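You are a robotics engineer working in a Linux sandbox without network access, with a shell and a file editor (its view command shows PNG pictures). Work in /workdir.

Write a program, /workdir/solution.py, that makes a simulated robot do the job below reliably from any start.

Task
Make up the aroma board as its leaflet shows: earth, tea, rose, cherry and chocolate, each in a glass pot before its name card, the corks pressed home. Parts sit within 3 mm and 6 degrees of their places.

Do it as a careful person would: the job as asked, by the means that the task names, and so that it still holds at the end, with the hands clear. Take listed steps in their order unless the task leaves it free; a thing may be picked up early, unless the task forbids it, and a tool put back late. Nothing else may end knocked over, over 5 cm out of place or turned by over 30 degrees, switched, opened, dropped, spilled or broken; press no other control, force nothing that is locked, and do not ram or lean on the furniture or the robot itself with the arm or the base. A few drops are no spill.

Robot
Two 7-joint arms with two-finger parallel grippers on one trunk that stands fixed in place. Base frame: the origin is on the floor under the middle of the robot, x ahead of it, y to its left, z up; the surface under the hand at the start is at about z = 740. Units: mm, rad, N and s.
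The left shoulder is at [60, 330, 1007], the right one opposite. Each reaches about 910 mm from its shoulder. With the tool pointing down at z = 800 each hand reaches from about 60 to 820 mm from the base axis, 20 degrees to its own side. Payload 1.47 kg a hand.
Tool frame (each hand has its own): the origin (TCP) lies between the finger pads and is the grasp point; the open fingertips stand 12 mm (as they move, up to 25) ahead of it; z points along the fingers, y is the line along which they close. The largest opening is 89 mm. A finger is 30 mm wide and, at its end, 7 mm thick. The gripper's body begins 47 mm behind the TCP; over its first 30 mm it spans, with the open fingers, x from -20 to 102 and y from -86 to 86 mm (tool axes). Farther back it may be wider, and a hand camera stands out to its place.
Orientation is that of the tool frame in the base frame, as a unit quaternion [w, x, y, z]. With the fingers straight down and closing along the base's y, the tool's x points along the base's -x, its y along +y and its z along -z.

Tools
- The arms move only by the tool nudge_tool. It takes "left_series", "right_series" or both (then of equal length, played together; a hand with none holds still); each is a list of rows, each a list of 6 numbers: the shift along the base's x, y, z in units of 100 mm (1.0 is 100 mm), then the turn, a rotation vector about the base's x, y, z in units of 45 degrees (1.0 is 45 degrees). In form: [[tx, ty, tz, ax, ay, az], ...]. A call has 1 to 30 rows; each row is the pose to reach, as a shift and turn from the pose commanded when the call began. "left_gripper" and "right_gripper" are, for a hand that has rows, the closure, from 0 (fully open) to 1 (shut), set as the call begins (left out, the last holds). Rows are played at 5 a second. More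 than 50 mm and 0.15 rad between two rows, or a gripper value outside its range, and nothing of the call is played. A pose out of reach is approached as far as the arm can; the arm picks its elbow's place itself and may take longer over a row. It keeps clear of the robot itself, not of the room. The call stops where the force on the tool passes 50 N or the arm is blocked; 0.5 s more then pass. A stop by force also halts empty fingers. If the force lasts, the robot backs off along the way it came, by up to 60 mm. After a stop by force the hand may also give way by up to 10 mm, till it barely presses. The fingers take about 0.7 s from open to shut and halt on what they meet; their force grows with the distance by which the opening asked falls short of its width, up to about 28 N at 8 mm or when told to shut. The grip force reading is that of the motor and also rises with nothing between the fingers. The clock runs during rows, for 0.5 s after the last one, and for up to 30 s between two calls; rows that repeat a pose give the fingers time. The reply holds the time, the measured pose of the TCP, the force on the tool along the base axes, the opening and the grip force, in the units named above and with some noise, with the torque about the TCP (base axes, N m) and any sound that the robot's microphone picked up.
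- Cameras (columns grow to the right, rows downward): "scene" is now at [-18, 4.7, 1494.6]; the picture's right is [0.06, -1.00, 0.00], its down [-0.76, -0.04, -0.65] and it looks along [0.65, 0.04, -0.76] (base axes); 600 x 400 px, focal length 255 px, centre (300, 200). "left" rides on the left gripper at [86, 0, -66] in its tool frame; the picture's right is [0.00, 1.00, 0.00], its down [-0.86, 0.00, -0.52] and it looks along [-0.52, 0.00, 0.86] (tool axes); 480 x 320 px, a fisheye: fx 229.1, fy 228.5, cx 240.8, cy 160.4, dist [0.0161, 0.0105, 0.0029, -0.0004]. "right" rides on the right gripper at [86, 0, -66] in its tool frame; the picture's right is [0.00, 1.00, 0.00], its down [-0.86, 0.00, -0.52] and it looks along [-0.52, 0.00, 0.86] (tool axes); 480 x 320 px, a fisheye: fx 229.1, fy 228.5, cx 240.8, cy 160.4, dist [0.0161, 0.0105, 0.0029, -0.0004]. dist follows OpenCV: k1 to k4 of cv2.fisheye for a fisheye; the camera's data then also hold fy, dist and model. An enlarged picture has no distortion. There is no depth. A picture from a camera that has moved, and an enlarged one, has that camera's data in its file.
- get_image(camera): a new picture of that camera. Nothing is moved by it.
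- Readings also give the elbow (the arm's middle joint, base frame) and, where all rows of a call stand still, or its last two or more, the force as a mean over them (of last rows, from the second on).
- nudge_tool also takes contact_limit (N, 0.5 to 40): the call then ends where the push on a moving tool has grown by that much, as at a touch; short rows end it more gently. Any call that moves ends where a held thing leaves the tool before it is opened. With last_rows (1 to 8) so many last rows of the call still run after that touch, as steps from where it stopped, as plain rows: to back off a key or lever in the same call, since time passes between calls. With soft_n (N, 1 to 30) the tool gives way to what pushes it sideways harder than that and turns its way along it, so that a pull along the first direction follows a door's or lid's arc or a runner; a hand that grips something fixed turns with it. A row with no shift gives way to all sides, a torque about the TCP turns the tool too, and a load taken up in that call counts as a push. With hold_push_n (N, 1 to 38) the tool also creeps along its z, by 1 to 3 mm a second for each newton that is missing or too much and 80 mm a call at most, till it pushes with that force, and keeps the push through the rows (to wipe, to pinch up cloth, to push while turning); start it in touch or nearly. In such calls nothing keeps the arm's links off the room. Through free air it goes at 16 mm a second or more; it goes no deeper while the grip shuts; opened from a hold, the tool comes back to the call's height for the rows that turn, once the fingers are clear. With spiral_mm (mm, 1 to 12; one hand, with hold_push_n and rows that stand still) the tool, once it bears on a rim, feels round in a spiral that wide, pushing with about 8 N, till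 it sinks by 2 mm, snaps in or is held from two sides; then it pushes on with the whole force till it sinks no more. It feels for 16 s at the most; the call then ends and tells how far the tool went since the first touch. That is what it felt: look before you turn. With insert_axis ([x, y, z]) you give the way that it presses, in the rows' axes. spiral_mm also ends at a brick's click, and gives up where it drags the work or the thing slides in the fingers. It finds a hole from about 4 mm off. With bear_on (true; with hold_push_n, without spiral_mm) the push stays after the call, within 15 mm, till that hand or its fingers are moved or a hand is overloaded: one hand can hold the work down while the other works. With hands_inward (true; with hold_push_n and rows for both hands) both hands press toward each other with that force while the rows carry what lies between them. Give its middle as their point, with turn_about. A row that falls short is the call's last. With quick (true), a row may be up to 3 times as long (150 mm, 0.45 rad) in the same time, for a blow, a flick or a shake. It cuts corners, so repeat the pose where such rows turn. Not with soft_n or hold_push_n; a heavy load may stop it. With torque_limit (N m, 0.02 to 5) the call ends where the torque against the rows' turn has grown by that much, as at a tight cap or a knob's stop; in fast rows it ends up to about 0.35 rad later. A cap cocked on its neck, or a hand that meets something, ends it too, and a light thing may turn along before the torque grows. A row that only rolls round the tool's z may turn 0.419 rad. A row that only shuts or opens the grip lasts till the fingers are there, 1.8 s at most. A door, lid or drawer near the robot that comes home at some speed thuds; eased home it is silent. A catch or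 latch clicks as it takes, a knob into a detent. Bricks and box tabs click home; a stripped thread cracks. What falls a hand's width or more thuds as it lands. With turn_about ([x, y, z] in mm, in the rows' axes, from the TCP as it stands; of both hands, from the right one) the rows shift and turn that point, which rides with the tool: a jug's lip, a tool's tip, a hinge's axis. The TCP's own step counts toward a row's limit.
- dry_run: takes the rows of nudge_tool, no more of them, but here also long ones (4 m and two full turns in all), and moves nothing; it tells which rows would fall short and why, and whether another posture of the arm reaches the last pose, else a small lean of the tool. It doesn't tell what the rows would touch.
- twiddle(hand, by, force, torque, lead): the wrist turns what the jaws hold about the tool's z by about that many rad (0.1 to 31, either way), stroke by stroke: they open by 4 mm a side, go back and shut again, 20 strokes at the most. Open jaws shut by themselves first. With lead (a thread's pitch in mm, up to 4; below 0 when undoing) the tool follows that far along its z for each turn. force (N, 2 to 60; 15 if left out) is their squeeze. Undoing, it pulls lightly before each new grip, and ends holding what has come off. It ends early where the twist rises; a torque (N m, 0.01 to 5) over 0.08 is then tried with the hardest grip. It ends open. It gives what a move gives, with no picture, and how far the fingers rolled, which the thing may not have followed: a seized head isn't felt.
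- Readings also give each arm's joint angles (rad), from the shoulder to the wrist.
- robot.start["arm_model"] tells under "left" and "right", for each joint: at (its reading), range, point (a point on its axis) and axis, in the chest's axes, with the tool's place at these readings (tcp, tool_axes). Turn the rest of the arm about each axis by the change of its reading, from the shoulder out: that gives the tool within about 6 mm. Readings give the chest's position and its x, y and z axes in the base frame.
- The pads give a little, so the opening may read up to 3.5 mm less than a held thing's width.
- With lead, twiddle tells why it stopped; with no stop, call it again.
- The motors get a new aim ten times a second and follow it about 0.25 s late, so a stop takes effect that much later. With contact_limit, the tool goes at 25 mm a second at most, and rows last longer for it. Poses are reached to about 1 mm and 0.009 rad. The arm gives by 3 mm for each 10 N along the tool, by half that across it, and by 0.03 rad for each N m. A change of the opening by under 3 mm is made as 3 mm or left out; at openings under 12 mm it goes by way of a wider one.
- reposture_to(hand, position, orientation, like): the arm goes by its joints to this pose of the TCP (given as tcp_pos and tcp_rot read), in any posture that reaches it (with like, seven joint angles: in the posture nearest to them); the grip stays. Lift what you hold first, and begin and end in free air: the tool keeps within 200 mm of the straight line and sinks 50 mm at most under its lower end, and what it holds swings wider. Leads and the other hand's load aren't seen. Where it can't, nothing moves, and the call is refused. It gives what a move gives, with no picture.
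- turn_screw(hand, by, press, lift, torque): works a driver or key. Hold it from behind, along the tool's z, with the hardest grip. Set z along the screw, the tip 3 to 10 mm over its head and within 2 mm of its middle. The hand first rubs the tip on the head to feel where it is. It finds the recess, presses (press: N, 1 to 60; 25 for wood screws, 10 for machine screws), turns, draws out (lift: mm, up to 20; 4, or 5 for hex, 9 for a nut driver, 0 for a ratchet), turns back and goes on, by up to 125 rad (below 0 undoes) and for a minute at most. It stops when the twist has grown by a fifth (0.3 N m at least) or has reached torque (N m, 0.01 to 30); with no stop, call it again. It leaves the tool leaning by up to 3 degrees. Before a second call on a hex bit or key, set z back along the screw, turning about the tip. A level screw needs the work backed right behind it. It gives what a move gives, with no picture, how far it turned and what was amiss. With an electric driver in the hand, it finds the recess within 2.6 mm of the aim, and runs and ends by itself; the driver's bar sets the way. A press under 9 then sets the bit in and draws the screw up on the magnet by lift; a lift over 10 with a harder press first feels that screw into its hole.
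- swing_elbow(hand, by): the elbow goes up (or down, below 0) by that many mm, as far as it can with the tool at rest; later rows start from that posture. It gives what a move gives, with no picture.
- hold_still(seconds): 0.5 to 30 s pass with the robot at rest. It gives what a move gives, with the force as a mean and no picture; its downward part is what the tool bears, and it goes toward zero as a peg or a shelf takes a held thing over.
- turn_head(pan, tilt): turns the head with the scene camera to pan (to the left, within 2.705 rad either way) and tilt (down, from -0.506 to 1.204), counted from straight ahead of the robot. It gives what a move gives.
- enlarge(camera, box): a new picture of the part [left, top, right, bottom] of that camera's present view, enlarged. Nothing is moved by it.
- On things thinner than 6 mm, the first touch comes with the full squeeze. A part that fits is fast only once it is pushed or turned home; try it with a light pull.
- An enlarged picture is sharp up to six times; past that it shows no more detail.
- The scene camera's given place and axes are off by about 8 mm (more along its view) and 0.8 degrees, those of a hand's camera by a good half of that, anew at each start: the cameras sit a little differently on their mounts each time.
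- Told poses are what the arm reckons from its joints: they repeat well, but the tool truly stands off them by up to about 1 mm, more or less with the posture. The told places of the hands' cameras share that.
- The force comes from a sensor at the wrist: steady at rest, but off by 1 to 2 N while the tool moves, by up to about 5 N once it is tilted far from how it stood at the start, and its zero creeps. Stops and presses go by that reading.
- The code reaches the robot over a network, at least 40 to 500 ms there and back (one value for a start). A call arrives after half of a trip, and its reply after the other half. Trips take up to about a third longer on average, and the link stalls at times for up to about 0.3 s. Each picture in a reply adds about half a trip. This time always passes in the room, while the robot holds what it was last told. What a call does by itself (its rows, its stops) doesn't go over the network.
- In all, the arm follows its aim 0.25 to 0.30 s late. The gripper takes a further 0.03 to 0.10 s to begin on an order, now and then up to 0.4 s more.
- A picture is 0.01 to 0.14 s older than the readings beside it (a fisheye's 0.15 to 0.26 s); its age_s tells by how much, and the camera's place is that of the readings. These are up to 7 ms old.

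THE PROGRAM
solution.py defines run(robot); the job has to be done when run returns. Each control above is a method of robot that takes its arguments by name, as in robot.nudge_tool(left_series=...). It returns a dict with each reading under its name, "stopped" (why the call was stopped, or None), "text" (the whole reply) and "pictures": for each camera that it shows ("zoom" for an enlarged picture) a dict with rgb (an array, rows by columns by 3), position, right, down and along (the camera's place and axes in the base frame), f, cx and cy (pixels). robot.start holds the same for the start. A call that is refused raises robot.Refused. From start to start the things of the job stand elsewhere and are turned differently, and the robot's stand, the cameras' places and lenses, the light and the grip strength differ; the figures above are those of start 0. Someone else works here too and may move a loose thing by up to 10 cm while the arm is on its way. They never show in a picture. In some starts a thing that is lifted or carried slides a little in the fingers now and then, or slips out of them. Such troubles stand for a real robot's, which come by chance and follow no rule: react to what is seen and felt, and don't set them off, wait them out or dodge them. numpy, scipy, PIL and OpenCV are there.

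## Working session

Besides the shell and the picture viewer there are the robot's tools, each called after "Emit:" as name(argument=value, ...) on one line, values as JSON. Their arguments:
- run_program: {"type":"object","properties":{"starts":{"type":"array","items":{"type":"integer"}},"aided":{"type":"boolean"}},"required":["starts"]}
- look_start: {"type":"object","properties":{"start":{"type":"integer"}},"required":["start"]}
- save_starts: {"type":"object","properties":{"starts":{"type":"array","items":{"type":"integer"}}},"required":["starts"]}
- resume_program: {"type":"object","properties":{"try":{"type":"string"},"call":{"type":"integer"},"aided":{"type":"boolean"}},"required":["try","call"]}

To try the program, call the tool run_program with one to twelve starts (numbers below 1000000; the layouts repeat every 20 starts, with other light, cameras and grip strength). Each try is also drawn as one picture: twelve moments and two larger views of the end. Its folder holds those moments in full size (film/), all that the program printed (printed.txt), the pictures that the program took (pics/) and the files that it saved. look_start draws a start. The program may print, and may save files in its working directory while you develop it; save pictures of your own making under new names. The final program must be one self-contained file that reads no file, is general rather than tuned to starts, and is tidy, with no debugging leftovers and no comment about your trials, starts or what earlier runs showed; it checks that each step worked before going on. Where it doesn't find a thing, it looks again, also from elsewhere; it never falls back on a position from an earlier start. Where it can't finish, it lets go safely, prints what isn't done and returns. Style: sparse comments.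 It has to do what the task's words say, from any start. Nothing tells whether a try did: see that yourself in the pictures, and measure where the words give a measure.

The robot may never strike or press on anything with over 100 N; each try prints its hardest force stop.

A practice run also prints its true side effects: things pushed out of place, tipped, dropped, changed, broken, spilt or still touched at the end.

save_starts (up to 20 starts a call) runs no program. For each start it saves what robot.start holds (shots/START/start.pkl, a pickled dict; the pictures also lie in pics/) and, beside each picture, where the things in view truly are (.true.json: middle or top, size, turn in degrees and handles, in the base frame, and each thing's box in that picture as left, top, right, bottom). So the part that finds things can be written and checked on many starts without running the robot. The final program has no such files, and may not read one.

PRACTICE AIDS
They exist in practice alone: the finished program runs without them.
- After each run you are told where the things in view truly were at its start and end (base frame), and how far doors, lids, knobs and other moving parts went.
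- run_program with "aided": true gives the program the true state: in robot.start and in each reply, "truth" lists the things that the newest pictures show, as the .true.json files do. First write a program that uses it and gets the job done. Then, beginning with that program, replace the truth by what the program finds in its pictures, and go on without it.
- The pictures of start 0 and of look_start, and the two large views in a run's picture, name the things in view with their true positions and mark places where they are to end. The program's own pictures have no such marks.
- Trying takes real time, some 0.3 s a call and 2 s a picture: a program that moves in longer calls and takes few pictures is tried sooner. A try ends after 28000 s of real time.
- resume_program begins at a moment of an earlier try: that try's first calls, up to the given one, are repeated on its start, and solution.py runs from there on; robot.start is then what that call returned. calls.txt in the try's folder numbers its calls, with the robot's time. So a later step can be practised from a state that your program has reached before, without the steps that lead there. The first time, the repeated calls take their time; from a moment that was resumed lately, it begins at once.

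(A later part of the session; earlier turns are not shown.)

```bash
cd /workdir && cat src/f_job.py; cat devwrap.py; cat build.py
```

```text
# ---------------------------------------------------------------- the job

STEPS = ('card', 'pot', 'aroma', 'cork')
ENTRY_DEPTH = {'card': SEAT_DEPTH, 'pot': SEAT_DEPTH, 'cork': PLUG_LENGTH}
NUDGES = np.array([(0, 0), (0, 1), (0, -1), (1, 0), (-1, 0), (1, 1), (-1, -1), (1, -1), (-1, 1)], float)


def rim_of(view, thing):
    """The silhouette of a lumpy thing, as points about its middle."""
    points, tangents, half = outline(thing, view.eye)
    normals, offsets, weight, _ = view.measure(points, tangents, half, 4)
    offsets = median_filter(offsets * (weight > .3), 5, mode='wrap')
    return points + normals * offsets[:, None] - thing.p


class Job:
    def __init__(self, robot):
        self.robot = robot
        self.hands = [Hand(robot, 'left'), Hand(robot, 'right')]
        self.head_mount = np.zeros(7)
        self.site = None
        self.loose = []
        self.done = set()
        self.stray = None

    # ------------------------------------------------------------ what is where

    def seat(self, kind, index):
        return seat_of(self.site.board, kind, index)

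    def seated(self):
        return [standing(kind, self.seat(kind, i)) for kind, i in self.done if kind != 'aroma']

    def room(self, without=None, open_pot=None):
        seated = [t for t in self.seated() if open_pot is None or length(t.p - self.seat('pot', open_pot).p) > 1]
        return Room(self.site, [t for t in self.loose if t is not without] + seated)

    def wanted(self, kind):
        return [name for i, name in enumerate(NAMES) if (kind, i) not in self.done]

    def head_view(self, points=None):
        """The scene camera's picture, enlarged on these points if any are given."""
        whole = View(self.robot.get_image(camera='scene')['pictures']['scene'], self.head_mount) \
            if points is None else self.whole
        if points is None:
            self.whole = whole
            return whole
        pixels, size = whole.project(points), np.array(whole.blind.shape[::-1])
        half = size / 2 * min((np.ptp(pixels, axis=0) / size).max(), 1)
        middle = np.clip((pixels.min(0) + pixels.max(0)) / 2, half, size - half)
        box = np.r_[middle - half, middle + half].round().astype(int).tolist()
        return View(self.robot.enlarge(camera='scene', box=box)['pictures']['zoom'], self.head_mount)

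    def board_view(self):
        return self.head_view(self.site.mat.pose.out(corners([*-MAT_HALF - 20, 0], [*MAT_HALF + 20, 0])))

    def find_site(self):
        for pan in (None, 0., .5, -.5):
            if pan is not None:
                self.robot.turn_head(pan=pan, tilt=.87)
            mat = find_mat(self.head_view())
            if mat:
                self.site = Site(mat)
                view = self.board_view()
                self.site.board = find_board(view, self.site)
                if self.site.board:
                    return view
        raise Setback('the board is nowhere to be seen')

    def calibrate(self, hand):
        """Finds the board and the hand camera's true mounting together, from several sides."""
        board, room, views = self.site.board, self.room(), []
        near = np.clip(board.pose.into(hand.shoulder)[1], -2 * PITCH, 2 * PITCH)
        far = near - hand.sign * 2 * PITCH
        for y, lean, heading, distance in ((near, 25, 0, 270), (near, 25, 45, 200), (near, 5, -60, 230),
                                           (far, 35, -30, 200), (far, 55, -15, 270), (near, 35, -75, 200)):
            at = board.pose.out(np.array([20, y, 0]))
            _, tool = vantage(hand, at, room, distance, lean, heading * hand.sign)
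            if tool:
                self.travel(hand, tool, room, FULL_OPENING)
                views.append(hand.look(at))
        if len(views) < 3:
            raise Setback(f"the {hand.side} hand can't see the board")
        board = board_near(views[0], board, 25)
        for reach in (12, 5, 2):
            board = fit(views, board, [20, 20, 6, .01, .01, 3], reach, mount=hand.mount)
        if board.support < .45:
            hand.mount[:] = 0
            raise Setback("the board doesn't fit the hand camera's pictures")
        self.site.board = board

    def align_head(self, view):
        """Corrects the scene camera so that it sees the board where the hands found it."""
        board, mat = self.site.board, self.site.mat
        seen = board_near(view, board, 25, [20, 20, 20, .01, .01, 3])
        self.head_mount[:3] += view.pose.R.T @ (board.p - seen.p)
        view.correct(self.head_mount)
        fit([view], board, [.01] * 6, 6, mount=self.head_mount)
        self.whole.correct(self.head_mount)
        mat = find_mat(view) or mat
        mat.pose.p[2] = board.p[2] - BOARD_THICKNESS
        self.site.mat = fit([view], mat, [20, 20, .01, .01, .01, 2], 8)

    def prepare(self):
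        for hand in self.hands:
            self.park(hand)
        view = self.find_site()
        self.loose = self.things_in(view, self.site.mat.p, MAT_HALF + 20)
        for hand in self.hands:
            self.calibrate(hand)
            self.park(hand)
        self.align_head(view)

    def things_in(self, view, middle, half, kinds=STEPS):
        for thing in self.seated() + [t for t in self.loose if t.kind not in kinds]:
            view.hide(thing.hull())
        return find_things(view, self.site, [kind for kind in kinds if self.wanted(kind)], middle, half)

    def keep_best(self, found):
        """Takes stock: no more things of a kind than are still to be placed."""
        self.loose, kept = [], []
        for thing in sorted(found, key=lambda t: -t.quality):
            if all(length(thing.p - other.p) > .7 * (thing.half[1] + other.half[1]) for other in kept):
                kept.append(thing)
        for kind in STEPS:
            things, names = [t for t in kept if t.kind == kind], self.wanted(kind)
            self.loose += name_them(things, names) if kind in TINTS else things[:len(names)]

    def survey(self):
        """Looks over the table from the head."""
        for hand in self.hands:
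            self.park(hand)
        found, half = [], np.array([260, 230])
        for y in (-360, 0, 360):
            middle = self.site.mat.pose.out(np.array([-50, y, 10]))
            view = self.head_view(middle + corners([*-half, 0], [*half, 0]))
            if y == 0:
                board = board_near(view, self.site.board, 110)
                if board.support > .3 and length(board.p - self.site.board.p) > 5:
                    self.site.board = board
            found += self.things_in(view, middle, half - [20, 10])
        self.keep_best(found)

    def sweep(self, kind):
        """Looks over the table with the hand cameras."""
        found = [t for t in self.loose if t.quality > .65]
        for hand in self.hands:
            for x, y in ((-200, 70), (0, 70), (130, 280), (-30, 330), (-200, 330), (-340, 200)):
                at = self.site.mat.pose.out(np.array([x, y * hand.sign, 10]))
                room = self.room()
                _, tool = vantage(hand, at, room, 300, 45 if kind == 'card' else 25)
                if tool:
                    self.travel(hand, tool, room, FULL_OPENING)
                    found += self.things_in(hand.look(at, 150), at, 200, {kind, 'pot', 'cork', 'aroma'})
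        self.keep_best(found)

    # ------------------------------------------------------------ moving

    def park(self, hand):
        if length(hand.aim.p - hand.home.p) > 5:
            hand.rise(TABLE_Z + 230)
            if not hand.reposture(hand.home):
                hand.move(hand.home)

    def travel(self, hand, goal, room, opening=None):
        for other in self.hands:
            if other is not hand:
                self.park(other)
        width = opening or hand.opening
        path = route(hand, goal, room, width)
        if (hand.twisted() and not hand.load) or not hand.reaches(path):
            hand.rise(TABLE_Z + 240)
            if not hand.reposture(goal.shifted(max(TABLE_Z + 240 - goal.p[2], 0) * Z)):
                self.park(hand)
            path = route(hand, goal, room, width)
        for pose in path[:-1]:
            hand.move(pose, opening)
        sinking = length((goal.p - hand.aim.p)[:2]) < 2
        if sinking and (hand.load or room.clearance(goal.out(gripper(round(width)))) < 20):
            hand.move(goal, opening, wary=True)
        else:
            hand.move(goal, opening)

    # ------------------------------------------------------------ choosing

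    def plan(self, thing, index, hands, keep=None):
        room = self.room(thing, index if thing.kind == 'cork' else None)
        ways = [way for hand in hands for way in grasps(thing, hand, self.room(thing), keep)]
        return best_plan(thing.kind, ways, self.seat(thing.kind, index), room) or self.plan_aside(thing, ways, room)

    def plan_aside(self, thing, ways, room):
        """A plan that stands the thing upright on a free spot which both hands reach."""
        if thing.kind == 'card':
            return None
        spots = grid([400, -200], [580, 200], 20).reshape(-1, 3)
        spots = spots[(abs(self.site.beyond_mat(spots)) > 32) & (self.site.beyond_board(spots) > 40)]
        spots[:, 2] = self.site.ground(spots)
        space = np.array([room.clearance(spot + circle(r, 24, 16)[0]) for spot in spots for r in (20, 50)])
        spots = spots[space.reshape(-1, 2).min(1) > 8]
        aim = (thing.p + self.site.board.p - 150 * X) / 2
        plans = [best_plan(thing.kind, ways, Pose(spot + thing.half[2] * Z, np.eye(3)), room, aside=True)
                 for spot in sorted(spots, key=lambda s: length(s - aim))[:24:3]]
        plan = min(filter(None, plans), key=lambda p: p.cost, default=None)
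        return plan and replace(plan, cost=plan.cost + 20)

    def choose(self, kind, index):
        """The thing for this seat and its plan. Of like things, the other seats get their share."""
        things = [t for t in self.loose if t.kind == kind and (kind not in TINTS or t.name == NAMES[index])]
        seats = [index] + [i for i in range(5) if i != index and (kind, i) not in self.done and kind not in TINTS]
        plans = [[self.plan(settled_in_place(t), i, self.hands) for t in things] for i in seats]
        costs = np.array([[p.cost + 10 * max(.75 - t.quality, 0) if p else 200 for p, t in zip(row, things)]
                          for row in plans])
        costs[0] = 1.5 * costs[0] - 250
        for i, j in zip(*linear_sum_assignment(costs)):
            if i == 0 and plans[0][j]:
                return things[j], plans[0][j]
        return None, None

    # ------------------------------------------------------------ picking up

    def spot(self, hand, guess, heading):
        """Looks at a thing from above and finds it, also if it has been moved."""
        card, lying = guess.kind == 'card', guess.axis[2] < .5
        normal = guess.pose.R[:, 0] if card else guess.axis if lying else None
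        room = self.room()
        _, tool = vantage(hand, guess.p, room, 225, 50 if card and not lying else 30, heading, normal)
        if not tool:
            raise Setback(f'no good view of the {guess.kind}')
        self.travel(hand, tool, room, FULL_OPENING)
        view = hand.look(guess.p, 130)
        kinds = {'pot', 'cork', 'aroma', guess.kind}
        found = [t for t in self.things_in(view, guess.p, 140, kinds) if t.quality > .58]
        others = [t for t in self.loose if t is not guess]
        like = [t for t in found if t.kind == guess.kind]
        if guess.kind in TINTS:
            like = [t for t in like if t.likeness[NAMES.index(guess.name)] > max(.12, .6 * t.likeness.max())]
        else:
            like = [t for t in like if all(length(t.p - o.p) > 20 for o in others)]
        thing = min(like, key=lambda t: length(t.p - guess.p), default=None)
        for new in found:
            old = min(others, key=lambda o: length(o.p - new.p), default=None)
            if new is not thing and new.kind != 'card':
                if old and old.kind == new.kind and length(old.p - new.p) < 18:
                    old.pose = new.pose
                elif new.quality > .7:
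                    others.append(new)
        self.loose = others
        if not thing:
            raise Setback(f"the {guess.kind} isn't where it was")
        thing = settled_in_place(replace(thing, name=guess.name))
        if thing.kind == 'aroma':
            thing.rim = rim_of(view, thing)
        self.loose.append(thing)
        return thing, view

    def confirm(self, hand, thing, first):
        """Pins the thing down with a second look from just above it."""
        views = [first, hand.look(thing.p, 110)]
        lean = {'aroma': .01, 'card': 3}.get(thing.kind, 15)
        turns = [np.eye(3)] + [turn(a, d) for a in (X, Y) for d in (-lean, lean) if lean > 1]
        seen = seek(views, thing, lattice(12, 12, 4, step=2), turns, [8, 8, 6, lean, lean, 10])
        if seen.support < .4 or follows(views[1], seen) < .4:
            raise Setback(f'the {thing.kind} has moved')
        rest = np.r_[seen.p[:2], self.site.ground(seen.p) + HALF[thing.kind][2]]
        if angle(seen.axis, Z) < 4 and abs(seen.p[2] - rest[2]) < 4:
            upright = Pose(rest, swing(seen.axis, Z) @ seen.pose.R)
            seen = fit(views, seen, [8, 8, .3, .3, .3, 10], 2, prior=upright)
        thing.pose, thing.scale = settled(seen).pose, seen.scale

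    def fetch(self, guess, plan, index):
        hand = plan.hand
        thing, first = self.spot(hand, guess, heading_of(plan.pick.R))
        plan = self.plan(thing, index, [hand])
        if not plan:
            raise Setback(f"the {hand.side} hand can't take the {thing.kind} there")
        self.travel(hand, plan.pick.shifted(58 * way_out(plan.pick)), self.room(), plan.opening + 12)
        self.confirm(hand, thing, first)
        plan = self.plan(thing, index, [hand], plan.pick.R)
        if not plan:
            raise Setback(f"the {hand.side} hand can't take the {thing.kind} there")
        up = way_out(plan.pick)
        above = plan.pick.shifted(38 * up)
        if length(rotvec(above.R @ hand.aim.R.T)) > .15:
            self.travel(hand, plan.pick.shifted(58 * up), self.room(), plan.opening)
        hand.move(above, plan.opening)
        if hand.feel(-38 * up, 4):
            if (hand.pose.p - plan.pick.p) @ up > 3:
                raise Setback(f'the fingers met something beside the {thing.kind}')
            hand.move(hand.aim.shifted(up))
        hand.grip(plan.width)
        if abs(hand.opening - plan.width) > (7 if thing.kind == 'aroma' else 3):
            hand.set_opening(plan.opening)
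            raise Setback(f'the {thing.kind} is not between the fingers')
        self.loose.remove(thing)
        hand.load = replace(thing, pose=plan.grip.shifted((plan.pick.p - hand.pose.p) @ hand.pose.R * [1, 0, 1]), sunk=0)
        hand.move(hand.aim.shifted(20 * up), wary=True)
        return plan

    # ------------------------------------------------------------ putting in
< truncated lines 302-316 >
... 1, 6 if slid or turned else .8, .4, 8 if turned else 1, 1.5]
            seen = fit([view], seen, play, 1.5, frame, expected.pose)
        if seen.support > .35:
            hand.load = replace(seen, pose=hand.pose.inverse() @ seen.pose)

    def find_seat(self, view, kind, index):
        """Where the thing has to go, as this picture shows it."""
        if kind in ('aroma', 'cork'):
            seat = self.seat(kind, index)
            pot = seek([view], Thing('pot', self.seat('pot', index)), lattice(8, 8, 0, step=2), [np.eye(3)],
                       [6, 6, 1, .5, .5, .01])
            if pot.support < .5:
                raise Setback(f'the pot for {NAMES[index]} is not in its place')
            return seat.shifted((pot.pose.out(RIM_Z * Z) - seat.p) * [1, 1, 0])
        for thing in self.seated():
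            if thing.kind == 'card':
                view.hide(thing.hull())
        board = fit([view], self.site.board, [4, 4, 1, .01, .01, .5], 4)
        if board.support < .6:
            board = max(board, board_near(view, board, 28), key=lambda b: b.support)
        if board.support < .45:
            raise Setback('the board is not where it was')
        self.site.board = board
        return self.seat(kind, index)

    def tool_for(self, hand, seat):
        """The tool's pose that has the thing in the hand upright at the seat."""
        held = hand.held()
        R = {'card': seat.R @ held.pose.R.T, 'aroma': np.eye(3)}.get(held.kind, swing(held.axis, Z)) @ hand.pose.R
        return Pose(seat.p - R @ hand.load.p, R)

    def deliver(self, hand, index):
        kind = hand.load.kind
        room = self.room(open_pot=index if kind == 'cork' else None)
        lift = RIM_OVER_AROMA + 30 if kind == 'aroma' else ENTRY_DEPTH[kind] + 18
        _, put = putting(kind, self.seat(kind, index), hand, hand.load.pose, hand.opening, room,
                         lift * (kind == 'aroma'))
        if not put:
            raise Setback(f"the {kind} can't be put in as it is held")
        ahead = unit(np.cross(Z, put.R[:, 1]))
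        back = 0 if kind == 'card' else max((put.R @ (CAMERA.p - hand.load.p)) @ ahead - 5, 52)
        self.travel(hand, put.shifted(lift * Z - back * ahead), self.room())
        view = hand.look(hand.pose.out(np.array([25, 0, 35])), 135)
        self.check_load(hand, view)
        view.hide(hand.held().hull())
        seat = self.find_seat(view, kind, index)
        hand.snapped = False
        if kind == 'aroma':
            self.drop_in(hand, seat)
        else:
            self.insert(hand, seat)
        hand.let_go(8, 40)

    def hover(self, hand, seat):
        """Brings the thing over a seat, checking that it hasn't slid on the way."""
        for _ in range(3):
            goal = self.tool_for(hand, seat)
            hand.rise(goal.p[2])
            hand.move(goal.shifted(max(hand.aim.p[2] - goal.p[2], 0) * Z), wary=True)
            before = hand.load.pose
            self.check_load(hand, hand.look(hand.held().p, 100))
            if length(hand.load.p - before.p) < 2:
                break

    def drop_in(self, hand, seat):
        rim = seat.p[2] + RIM_OVER_AROMA
        self.hover(hand, seat.shifted((RIM_OVER_AROMA + 24) * Z))
        tool = self.tool_for(hand, seat)
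        hand.settle(tool.shifted((rim + 2.5 - tool.out(gripper(round(hand.opening)))[:, 2].min()) * Z))

    def insert(self, hand, seat):
        """Lowers the thing into its seat; where it meets the seat's edge, it tries next to that."""
        kind = hand.load.kind
        depth = ENTRY_DEPTH[kind]
        for stride in (1., 2.):
            self.hover(hand, seat.shifted((depth + 8) * Z))
            home = self.tool_for(hand, seat)
            for nudge in NUDGES[int(stride > 1):]:
                start = home.shifted(np.r_[stride * nudge, depth + 4])
                hand.settle(start)
                hand.feel(-(depth + 9) * Z)
                if 3.5 < hand.pose.p[2] - home.p[2] < depth - 3.5:
                    hand.feel((home.p[2] - 8 - hand.aim.p[2]) * Z, 6)
                if hand.pose.p[2] - home.p[2] < 3.5:
                    return
                hand.rise(start.p[2])
        raise Setback(f"the {kind} doesn't go in")

    def set_aside(self, hand, put):
        """Stands the held thing down at the tool's pose put."""
        self.travel(hand, put.shifted(20 * Z), self.room())
        self.check_load(hand, hand.look(hand.held().p, 100))
        spot = put @ hand.load.pose
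        ground = self.site.ground(spot.p) + hand.load.half[2]
        hand.move(self.tool_for(hand, Pose(np.r_[spot.p[:2], ground + 10], np.eye(3))), wary=True)
        hand.feel(-20 * Z)
        self.loose.append(hand.held())
        hand.let_go(12, 50)

    def press(self, hand, cork):
        """Presses a cork with the fingertips until it snaps, keeping the push upright."""
        room, points, options = self.room(open_pot=None), gripper(14), []
        for lean in (0, 10, 20, 30):
            for heading in HEADINGS:
                R = tool_turn(lean, heading)
                tip = np.array([-15 * (lean > 0), 0, tip_length(14)])
                tool = Pose(cork.pose.out(cork.half[2] * Z) - R @ tip, R)
                options.append((hand.strain(tool) + lean / 8 + length(rotvec(R @ hand.aim.R.T)), tool))
        tool = next((t for cost, t in sorted(options, key=lambda o: o[0])
                     if cost < np.inf and room.clearance(t.out(points) + 5 * Z) > 3), None)
        if not tool:
            return False
        hand.move(tool.shifted(20 * Z), 14)
        hand.settle(tool.shifted(6 * Z))
        rest, firm = hand.force, False
        for _ in range(20 * hand.feel(-12 * Z)):
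            push = hand.force - rest
            firm = hand.snapped or push[2] > 40
            if firm:
                break
            hand.play([hand.aim.shifted(np.r_[np.clip(.6 * push[:2], -3, 3), -3])] * 3)
        hand.play(between(hand.aim, Pose(hand.pose.p + 2 * Z, hand.aim.R), 8))
        hand.move(tool.shifted(45 * Z))
        return firm

    def inspect(self, hand, kind, index):
        """The thing in its seat as the hand's camera sees it, or None."""
        seat = standing(kind, self.seat(kind, index), NAMES[index])
        if kind == 'aroma':
            room = self.room()
            _, tool = vantage(hand, seat.p, room, 200, 25, heading_of(hand.aim.R))
            self.travel(hand, tool, room, 60)
        view = hand.look(seat.p, 100)
        lean, sink = (.01, 1.5) if kind == 'aroma' else (4, 3)
        reach = 8 if kind == 'aroma' else 4
        seen = seek([view], seat, lattice(reach, reach, 0, step=1), [np.eye(3)], [6, 6, sink, lean, lean, 2])
        off = seen.p - seat.p
        if kind == 'aroma':
            return seen if seen.support > .5 and length(off) < 12 else None
        return seen if seen.support > .6 and length(off[:2]) < 5 and abs(off[2]) < 5 and angle(seen.axis, Z) < 7 else None

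    # ------------------------------------------------------------ the whole

    def recover(self):
        """Brings the hands up into free air, and notes what they have lost."""
        for hand in self.hands:
            if hand.load and not hand.holds():
                self.stray, hand.load = hand.held(), None
            hand.rise(self.site.board.p[2] + 110)

    def put_down(self, hand):
        thing = hand.held()
        way = Plan(0, hand, hand.aim, hand.load.pose, hand.opening, hand.opening)
        plan = self.plan_aside(thing, [way], self.room())
        if not plan:
            raise Setback(f'there is no place to put the {thing.kind} down')
        self.set_aside(hand, plan.put)

    def place(self, kind, index):
        misses = 0
        for _ in range(4):
            try:
                hand = next((h for h in self.hands if h.load), None)
                if self.stray:
                    self.stray = None
                    self.survey()
                if not hand:
                    thing, plan = self.choose(kind, index)
                    for search in (self.survey, lambda: self.sweep(kind)):
                        if not plan:
                            search()
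                            thing, plan = self.choose(kind, index)
                    if not plan:
                        raise Setback(f'no {kind} within reach')
                    plan = self.fetch(thing, plan, index)
                    hand = plan.hand
                    if plan.aside:
                        self.set_aside(hand, plan.put)
                        continue
                elif misses > 1:
                    misses = 0
                    self.put_down(hand)
                    continue
                self.deliver(hand, index)
                seen = self.inspect(hand, kind, index)
                if not seen:
                    self.stray = standing(kind, self.seat(kind, index), NAMES[index])
                    raise Setback(f'the {kind} is not seated')
                self.done.add((kind, index))
                if kind == 'cork' and not any(self.press(hand, seen) for _ in range(2)):
                    print(f"The cork for {NAMES[index]} didn't snap home.")
                return True
            except Setback as setback:
                print(f'{NAMES[index]} {kind}: {setback}')
                misses += 1
                self.recover()
        return False


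def run(robot):
    job = Job(robot)
    job.prepare()
    for kind in STEPS:
        job.survey()
        if not all(job.place(kind, index) for index in range(5)):
            break
    for hand in job.hands:
        job.park(hand)
    missing = [f'{NAMES[i]} {kind}' for kind in STEPS for i in range(5) if (kind, i) not in job.done]
    print('Not done: ' + ', '.join(missing) if missing else 'The aroma board is made up.')


# ======================= development wrapper (not part of the final program) =======================
import pickle as _pk, traceback as _tb, sys as _sys, time as _time
_LOG = open('log.txt', 'w')
_PICS = []
def _log(*a):
    print(*a, file=_LOG); _LOG.flush()
def _f(v, n=1): return np.round(np.asarray(v, float), n).tolist()
def _desc(t):
    return None if t is None else f"{t.kind}{':' + t.name if t.name else ''}@{_f(t.p)} rot{_f(np.degrees(rotvec(t.pose.R)))} s{t.support:.2f} q{t.quality:.2f}" + (f' k{t.scale:.2f}' if t.kind == 'aroma' else '')
class _Spy:
    def __init__(s, r): s._r = r; s.start = r.start; s.Refused = r.Refused; s.n = 0; s.t = 0; s.truth = None
    def __getattr__(s, name):
        def call(**k):
            who = '<'.join(f.name for f in _tb.extract_stack()[-2:-7:-1] if f.name not in ('play', '_w', '<genexpr>', '<listcomp>'))
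            s.n += 1
            try: r = getattr(s._r, name)(**k)
            except s.Refused as e:
                _log(f'#{s.n} {name} REFUSED {e} {who}'); raise
            s.t = r.get('time_s', s.t)
            if r.get('truth'): s.truth = r['truth']
            if name in ('enlarge', 'get_image'):
                p = r['pictures']['zoom' if name == 'enlarge' else k['camera']]
                _PICS.append(dict(n=s.n, who=who, cam=k['camera'], pic={a: b for a, b in p.items() if a != 'rgb'}, truth=r.get('truth'),
                                  state=_state()))
                _log(f'#{s.n} pic {k} {who}')
            elif name == 'dry_run':
                if 'every row is in reach' not in r: _log(f'#{s.n} dry', r['text'][:200], who)
            elif name in ('nudge_tool', 'reposture_to'):
                h = k.get('hand') or ('left' if 'left_series' in k else 'right')
                hand = [x for x in _JOB[0].hands if x.side == h][0]
                goal = np.array(k['position']) if 'position' in k else hand.aim.p + 100 * np.array(k[h + '_series'][-1][:3])
                _log(f"#{s.n} t{s.t} {h[0]} {name[:5]} {who} {r[h + '_tcp_pos']} e{_f(r[h + '_tcp_pos'] - goal)} F{r[h + '_wrist_force']} w{r[h + '_gripper_width']}/{r[h + '_grasp_force']} q{_f(r[h + '_joint angles'])}",
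                     (r['stopped'] or '')[:130], r.get('heard', ''))
            return r
        return call
_JOB = []
def _pack(t): return t and dict(kind=t.kind, p=t.p.copy(), R=t.pose.R.copy(), name=t.name, scale=t.scale, quality=t.quality)
def _state():
    j = _JOB[0]
    return dict(hands={h.side: dict(p=h.pose.p, R=h.pose.R, mount=h.mount.copy(), opening=h.opening, load=_pack(h.load)) for h in j.hands},
                head=j.head_mount.copy(), loose=[_pack(t) for t in j.loose], done=set(j.done),
                mat=j.site and _pack(j.site.mat), board=j.site and _pack(j.site.board))
def _true(job, t):
    key = {'pot': 'glass pot', 'cork': 'cork', 'card': 'name card'}.get(t.kind, '')
    c = [x for x in job.robot.truth or [] if isinstance(x, dict) and key in x['name'] and (key or not any(k in x['name'] for k in ('pot', 'cork', 'card')))]
    x = min(c, key=lambda x: length(t.p - x['centre']), default=None)
    return '' if not x or length(t.p - x['centre']) > 40 else f"TRUE d{_f(t.p - x['centre'])} tilt{x['tilt']} yaw{x['yaw']}"
def _wrap(cls, name, after):
    f = getattr(cls, name)
    def _w(*a, **k):
        r = f(*a, **k)
        try: _log('  *', name, after(r, *a))
        except Exception as e: _log('  *', name, 'LOGERR', repr(e))
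        return r
    setattr(cls, name, _w)
_init = Job.__init__
def _i(s, r): _JOB.append(s); _init(s, r)
Job.__init__ = _i
_wrap(Job, 'calibrate', lambda r, j, h: f'{_f(h.mount[:3])} {_f(np.degrees(h.mount[3:6]), 2)} {_desc(j.site.board)}')
_wrap(Job, 'keep_best', lambda r, j, f: ''.join('\n      ' + _desc(t) for t in j.loose))
_wrap(Job, 'choose', lambda r, j, k, i: f'==== {k} {i} ' + (f'{_desc(r[0])} {r[1].hand.side} cost{r[1].cost:.1f} aside={r[1].aside}' if r[0] else 'none'))
_wrap(Job, 'spot', lambda r, j, *a: _desc(r[0]) + ' ' + _true(j, r[0]))
_wrap(Job, 'confirm', lambda r, j, h, t, v: _desc(t) + ' ' + _true(j, t))
_wrap(Job, 'fetch', lambda r, j, *a: f'cost{r.cost:.1f} width{r.width:.1f} head{heading_of(r.pick.R):.0f} load {_desc(r.hand.load)}')
_wrap(Job, 'check_load', lambda r, j, h, v: _desc(h.load) + ' ' + _true(j, h.held()))
_wrap(Job, 'find_seat', lambda r, j, v, k, i: f'{_f(r.p)} {_desc(j.site.board)}')
_wrap(Job, 'inspect', lambda r, j, h, k, i: r and f'{_desc(r)} off{_f(r.p - j.seat(k, i).p)} ' + _true(j, r))
_wrap(Job, 'press', lambda r, *a: r)
_print = print
def print(*a, **k):
    _print(*a, **k)
    if 'file' not in k: _log('!!', *a)
_run = run
def run(robot):
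    spy = _Spy(robot)
    try: _run(spy)
    except Exception:
        _log(_tb.format_exc()); _print(_tb.format_exc()[-500:])
    finally:
        _pk.dump(_PICS, open('pics.pkl', 'wb')); _print('calls', spy.n, 't', spy.t, 'cpu', round(_time.process_time()))
import glob,sys
s=''.join(open(f).read() for f in sorted(glob.glob('/workdir/src/*.py')))
if 'final' not in sys.argv:
    s+=open('/workdir/devwrap.py').read()
    for a in sys.argv[1:]: s+=open(a).read()
open('/workdir/solution.py','w').write(s); compile(s,'solution.py','exec'); print(len(s.splitlines()),'lines')
```

```bash
cd /workdir && sed -n 296,322p src/f_job.py; python build.py; ls runs | tail -8; cat lg.py tr.py
```

```text
        self.loose.remove(thing)
        hand.load = replace(thing, pose=plan.grip.shifted((plan.pick.p - hand.pose.p) @ hand.pose.R * [1, 0, 1]), sunk=0)
        hand.move(hand.aim.shifted(20 * up), wary=True)
        return plan

    # ------------------------------------------------------------ putting in

    def check_load(self, hand, view):
        """Measures how the thing sits in the fingers, as it may have slid or turned."""
        if not hand.holds():
            raise Setback(f'the {hand.load.kind} has slipped out')
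        expected, across = hand.held(), hand.pose.R[:, 1]
        frame = np.c_[unit(np.cross(across, Z)), across, unit(np.cross(np.cross(across, Z), across))]
        if expected.kind == 'aroma':
            seen = seek([view], expected, lattice(4, 0, 10, step=2) @ frame.T, [np.eye(3)],
                        [2, 1, 3, .01, .01, .01], frame)
        else:
            turns = [turn(across, pitch) for pitch in range(-24, 25, 3)]
            seen = seek([view], expected, lattice(12, 0, 15, step=1.5) @ frame.T, turns, [6, 1, 6, .4, 8, 1.5], frame)
            slid, turned = abs(seen.p[2] - expected.p[2]) > 2.8, angle(seen.axis, expected.axis) > 3.5
            play = [6, 1, 6 if slid or turned else .8, .4, 8 if turned else 1, 1.5]
            seen = fit([view], seen, play, 1.5, frame, expected.pose)
        if seen.support > .35:
            hand.load = replace(seen, pose=hand.pose.inverse() @ seen.pose)

    def find_seat(self, view, kind, index):
        """Where the thing has to go, as this picture shows it."""
1609 lines
010_start5
010_start7
010_start8
010_start9
011_start0
011_start1
011_start2
011_start3
import sys,re
run,a,b=sys.argv[1],int(sys.argv[2]),int(sys.argv[3])
n=0
for l in open(f'/workdir/runs/{run}/log.txt'):
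    m=re.match(r'#(\d+)',l)
    if m: n=int(m[1])
    if a<=n<=b:
        l=l.rstrip()
        l=re.sub(r'<run|<<module>|<place','',l).replace(', ',',').replace(' nudge ',' ').replace('the force on the tool changed by as much as was asked','TOUCH')
        l=re.sub(r'; the commanded.*','',l)
        if 'q' not in sys.argv[4:]: l=re.sub(r' q\[.*?\]','',l)
        l=re.sub(r"\{'camera': ?'(\w+)',?(.*?)\}",r'\1',l)
        if 's' in sys.argv[4:] and l.startswith('#') and 'stopped' not in l and 'REFUSED' not in l and ' dry' not in l: continue
        print((f'[{n}]' if 's' in sys.argv[4:] and not l.startswith('#') else '')+l[:230])
import pickle,sys,numpy as np
P=pickle.load(open(f'/workdir/runs/{sys.argv[1]}/pics.pkl','rb'))
last={}
for p in P:
    seen={}
    for t in p['truth'] or []:
        if not isinstance(t,dict): continue
        k=t['name']; 
        c=np.array(t['centre'],float)
        L=last.setdefault(k,[])
        if not any(np.linalg.norm(c-o)<2.5 and abs(t['tilt']-ti)<5 for o,ti in L):
            if len(sys.argv)<3 or sys.argv[2] in k:
                if p['n']>6: print(p['n'],p['who'][:30],k,c.tolist(),'tilt',t['tilt'],'yaw',t['yaw'])
            L.append((c,t['tilt']))
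```

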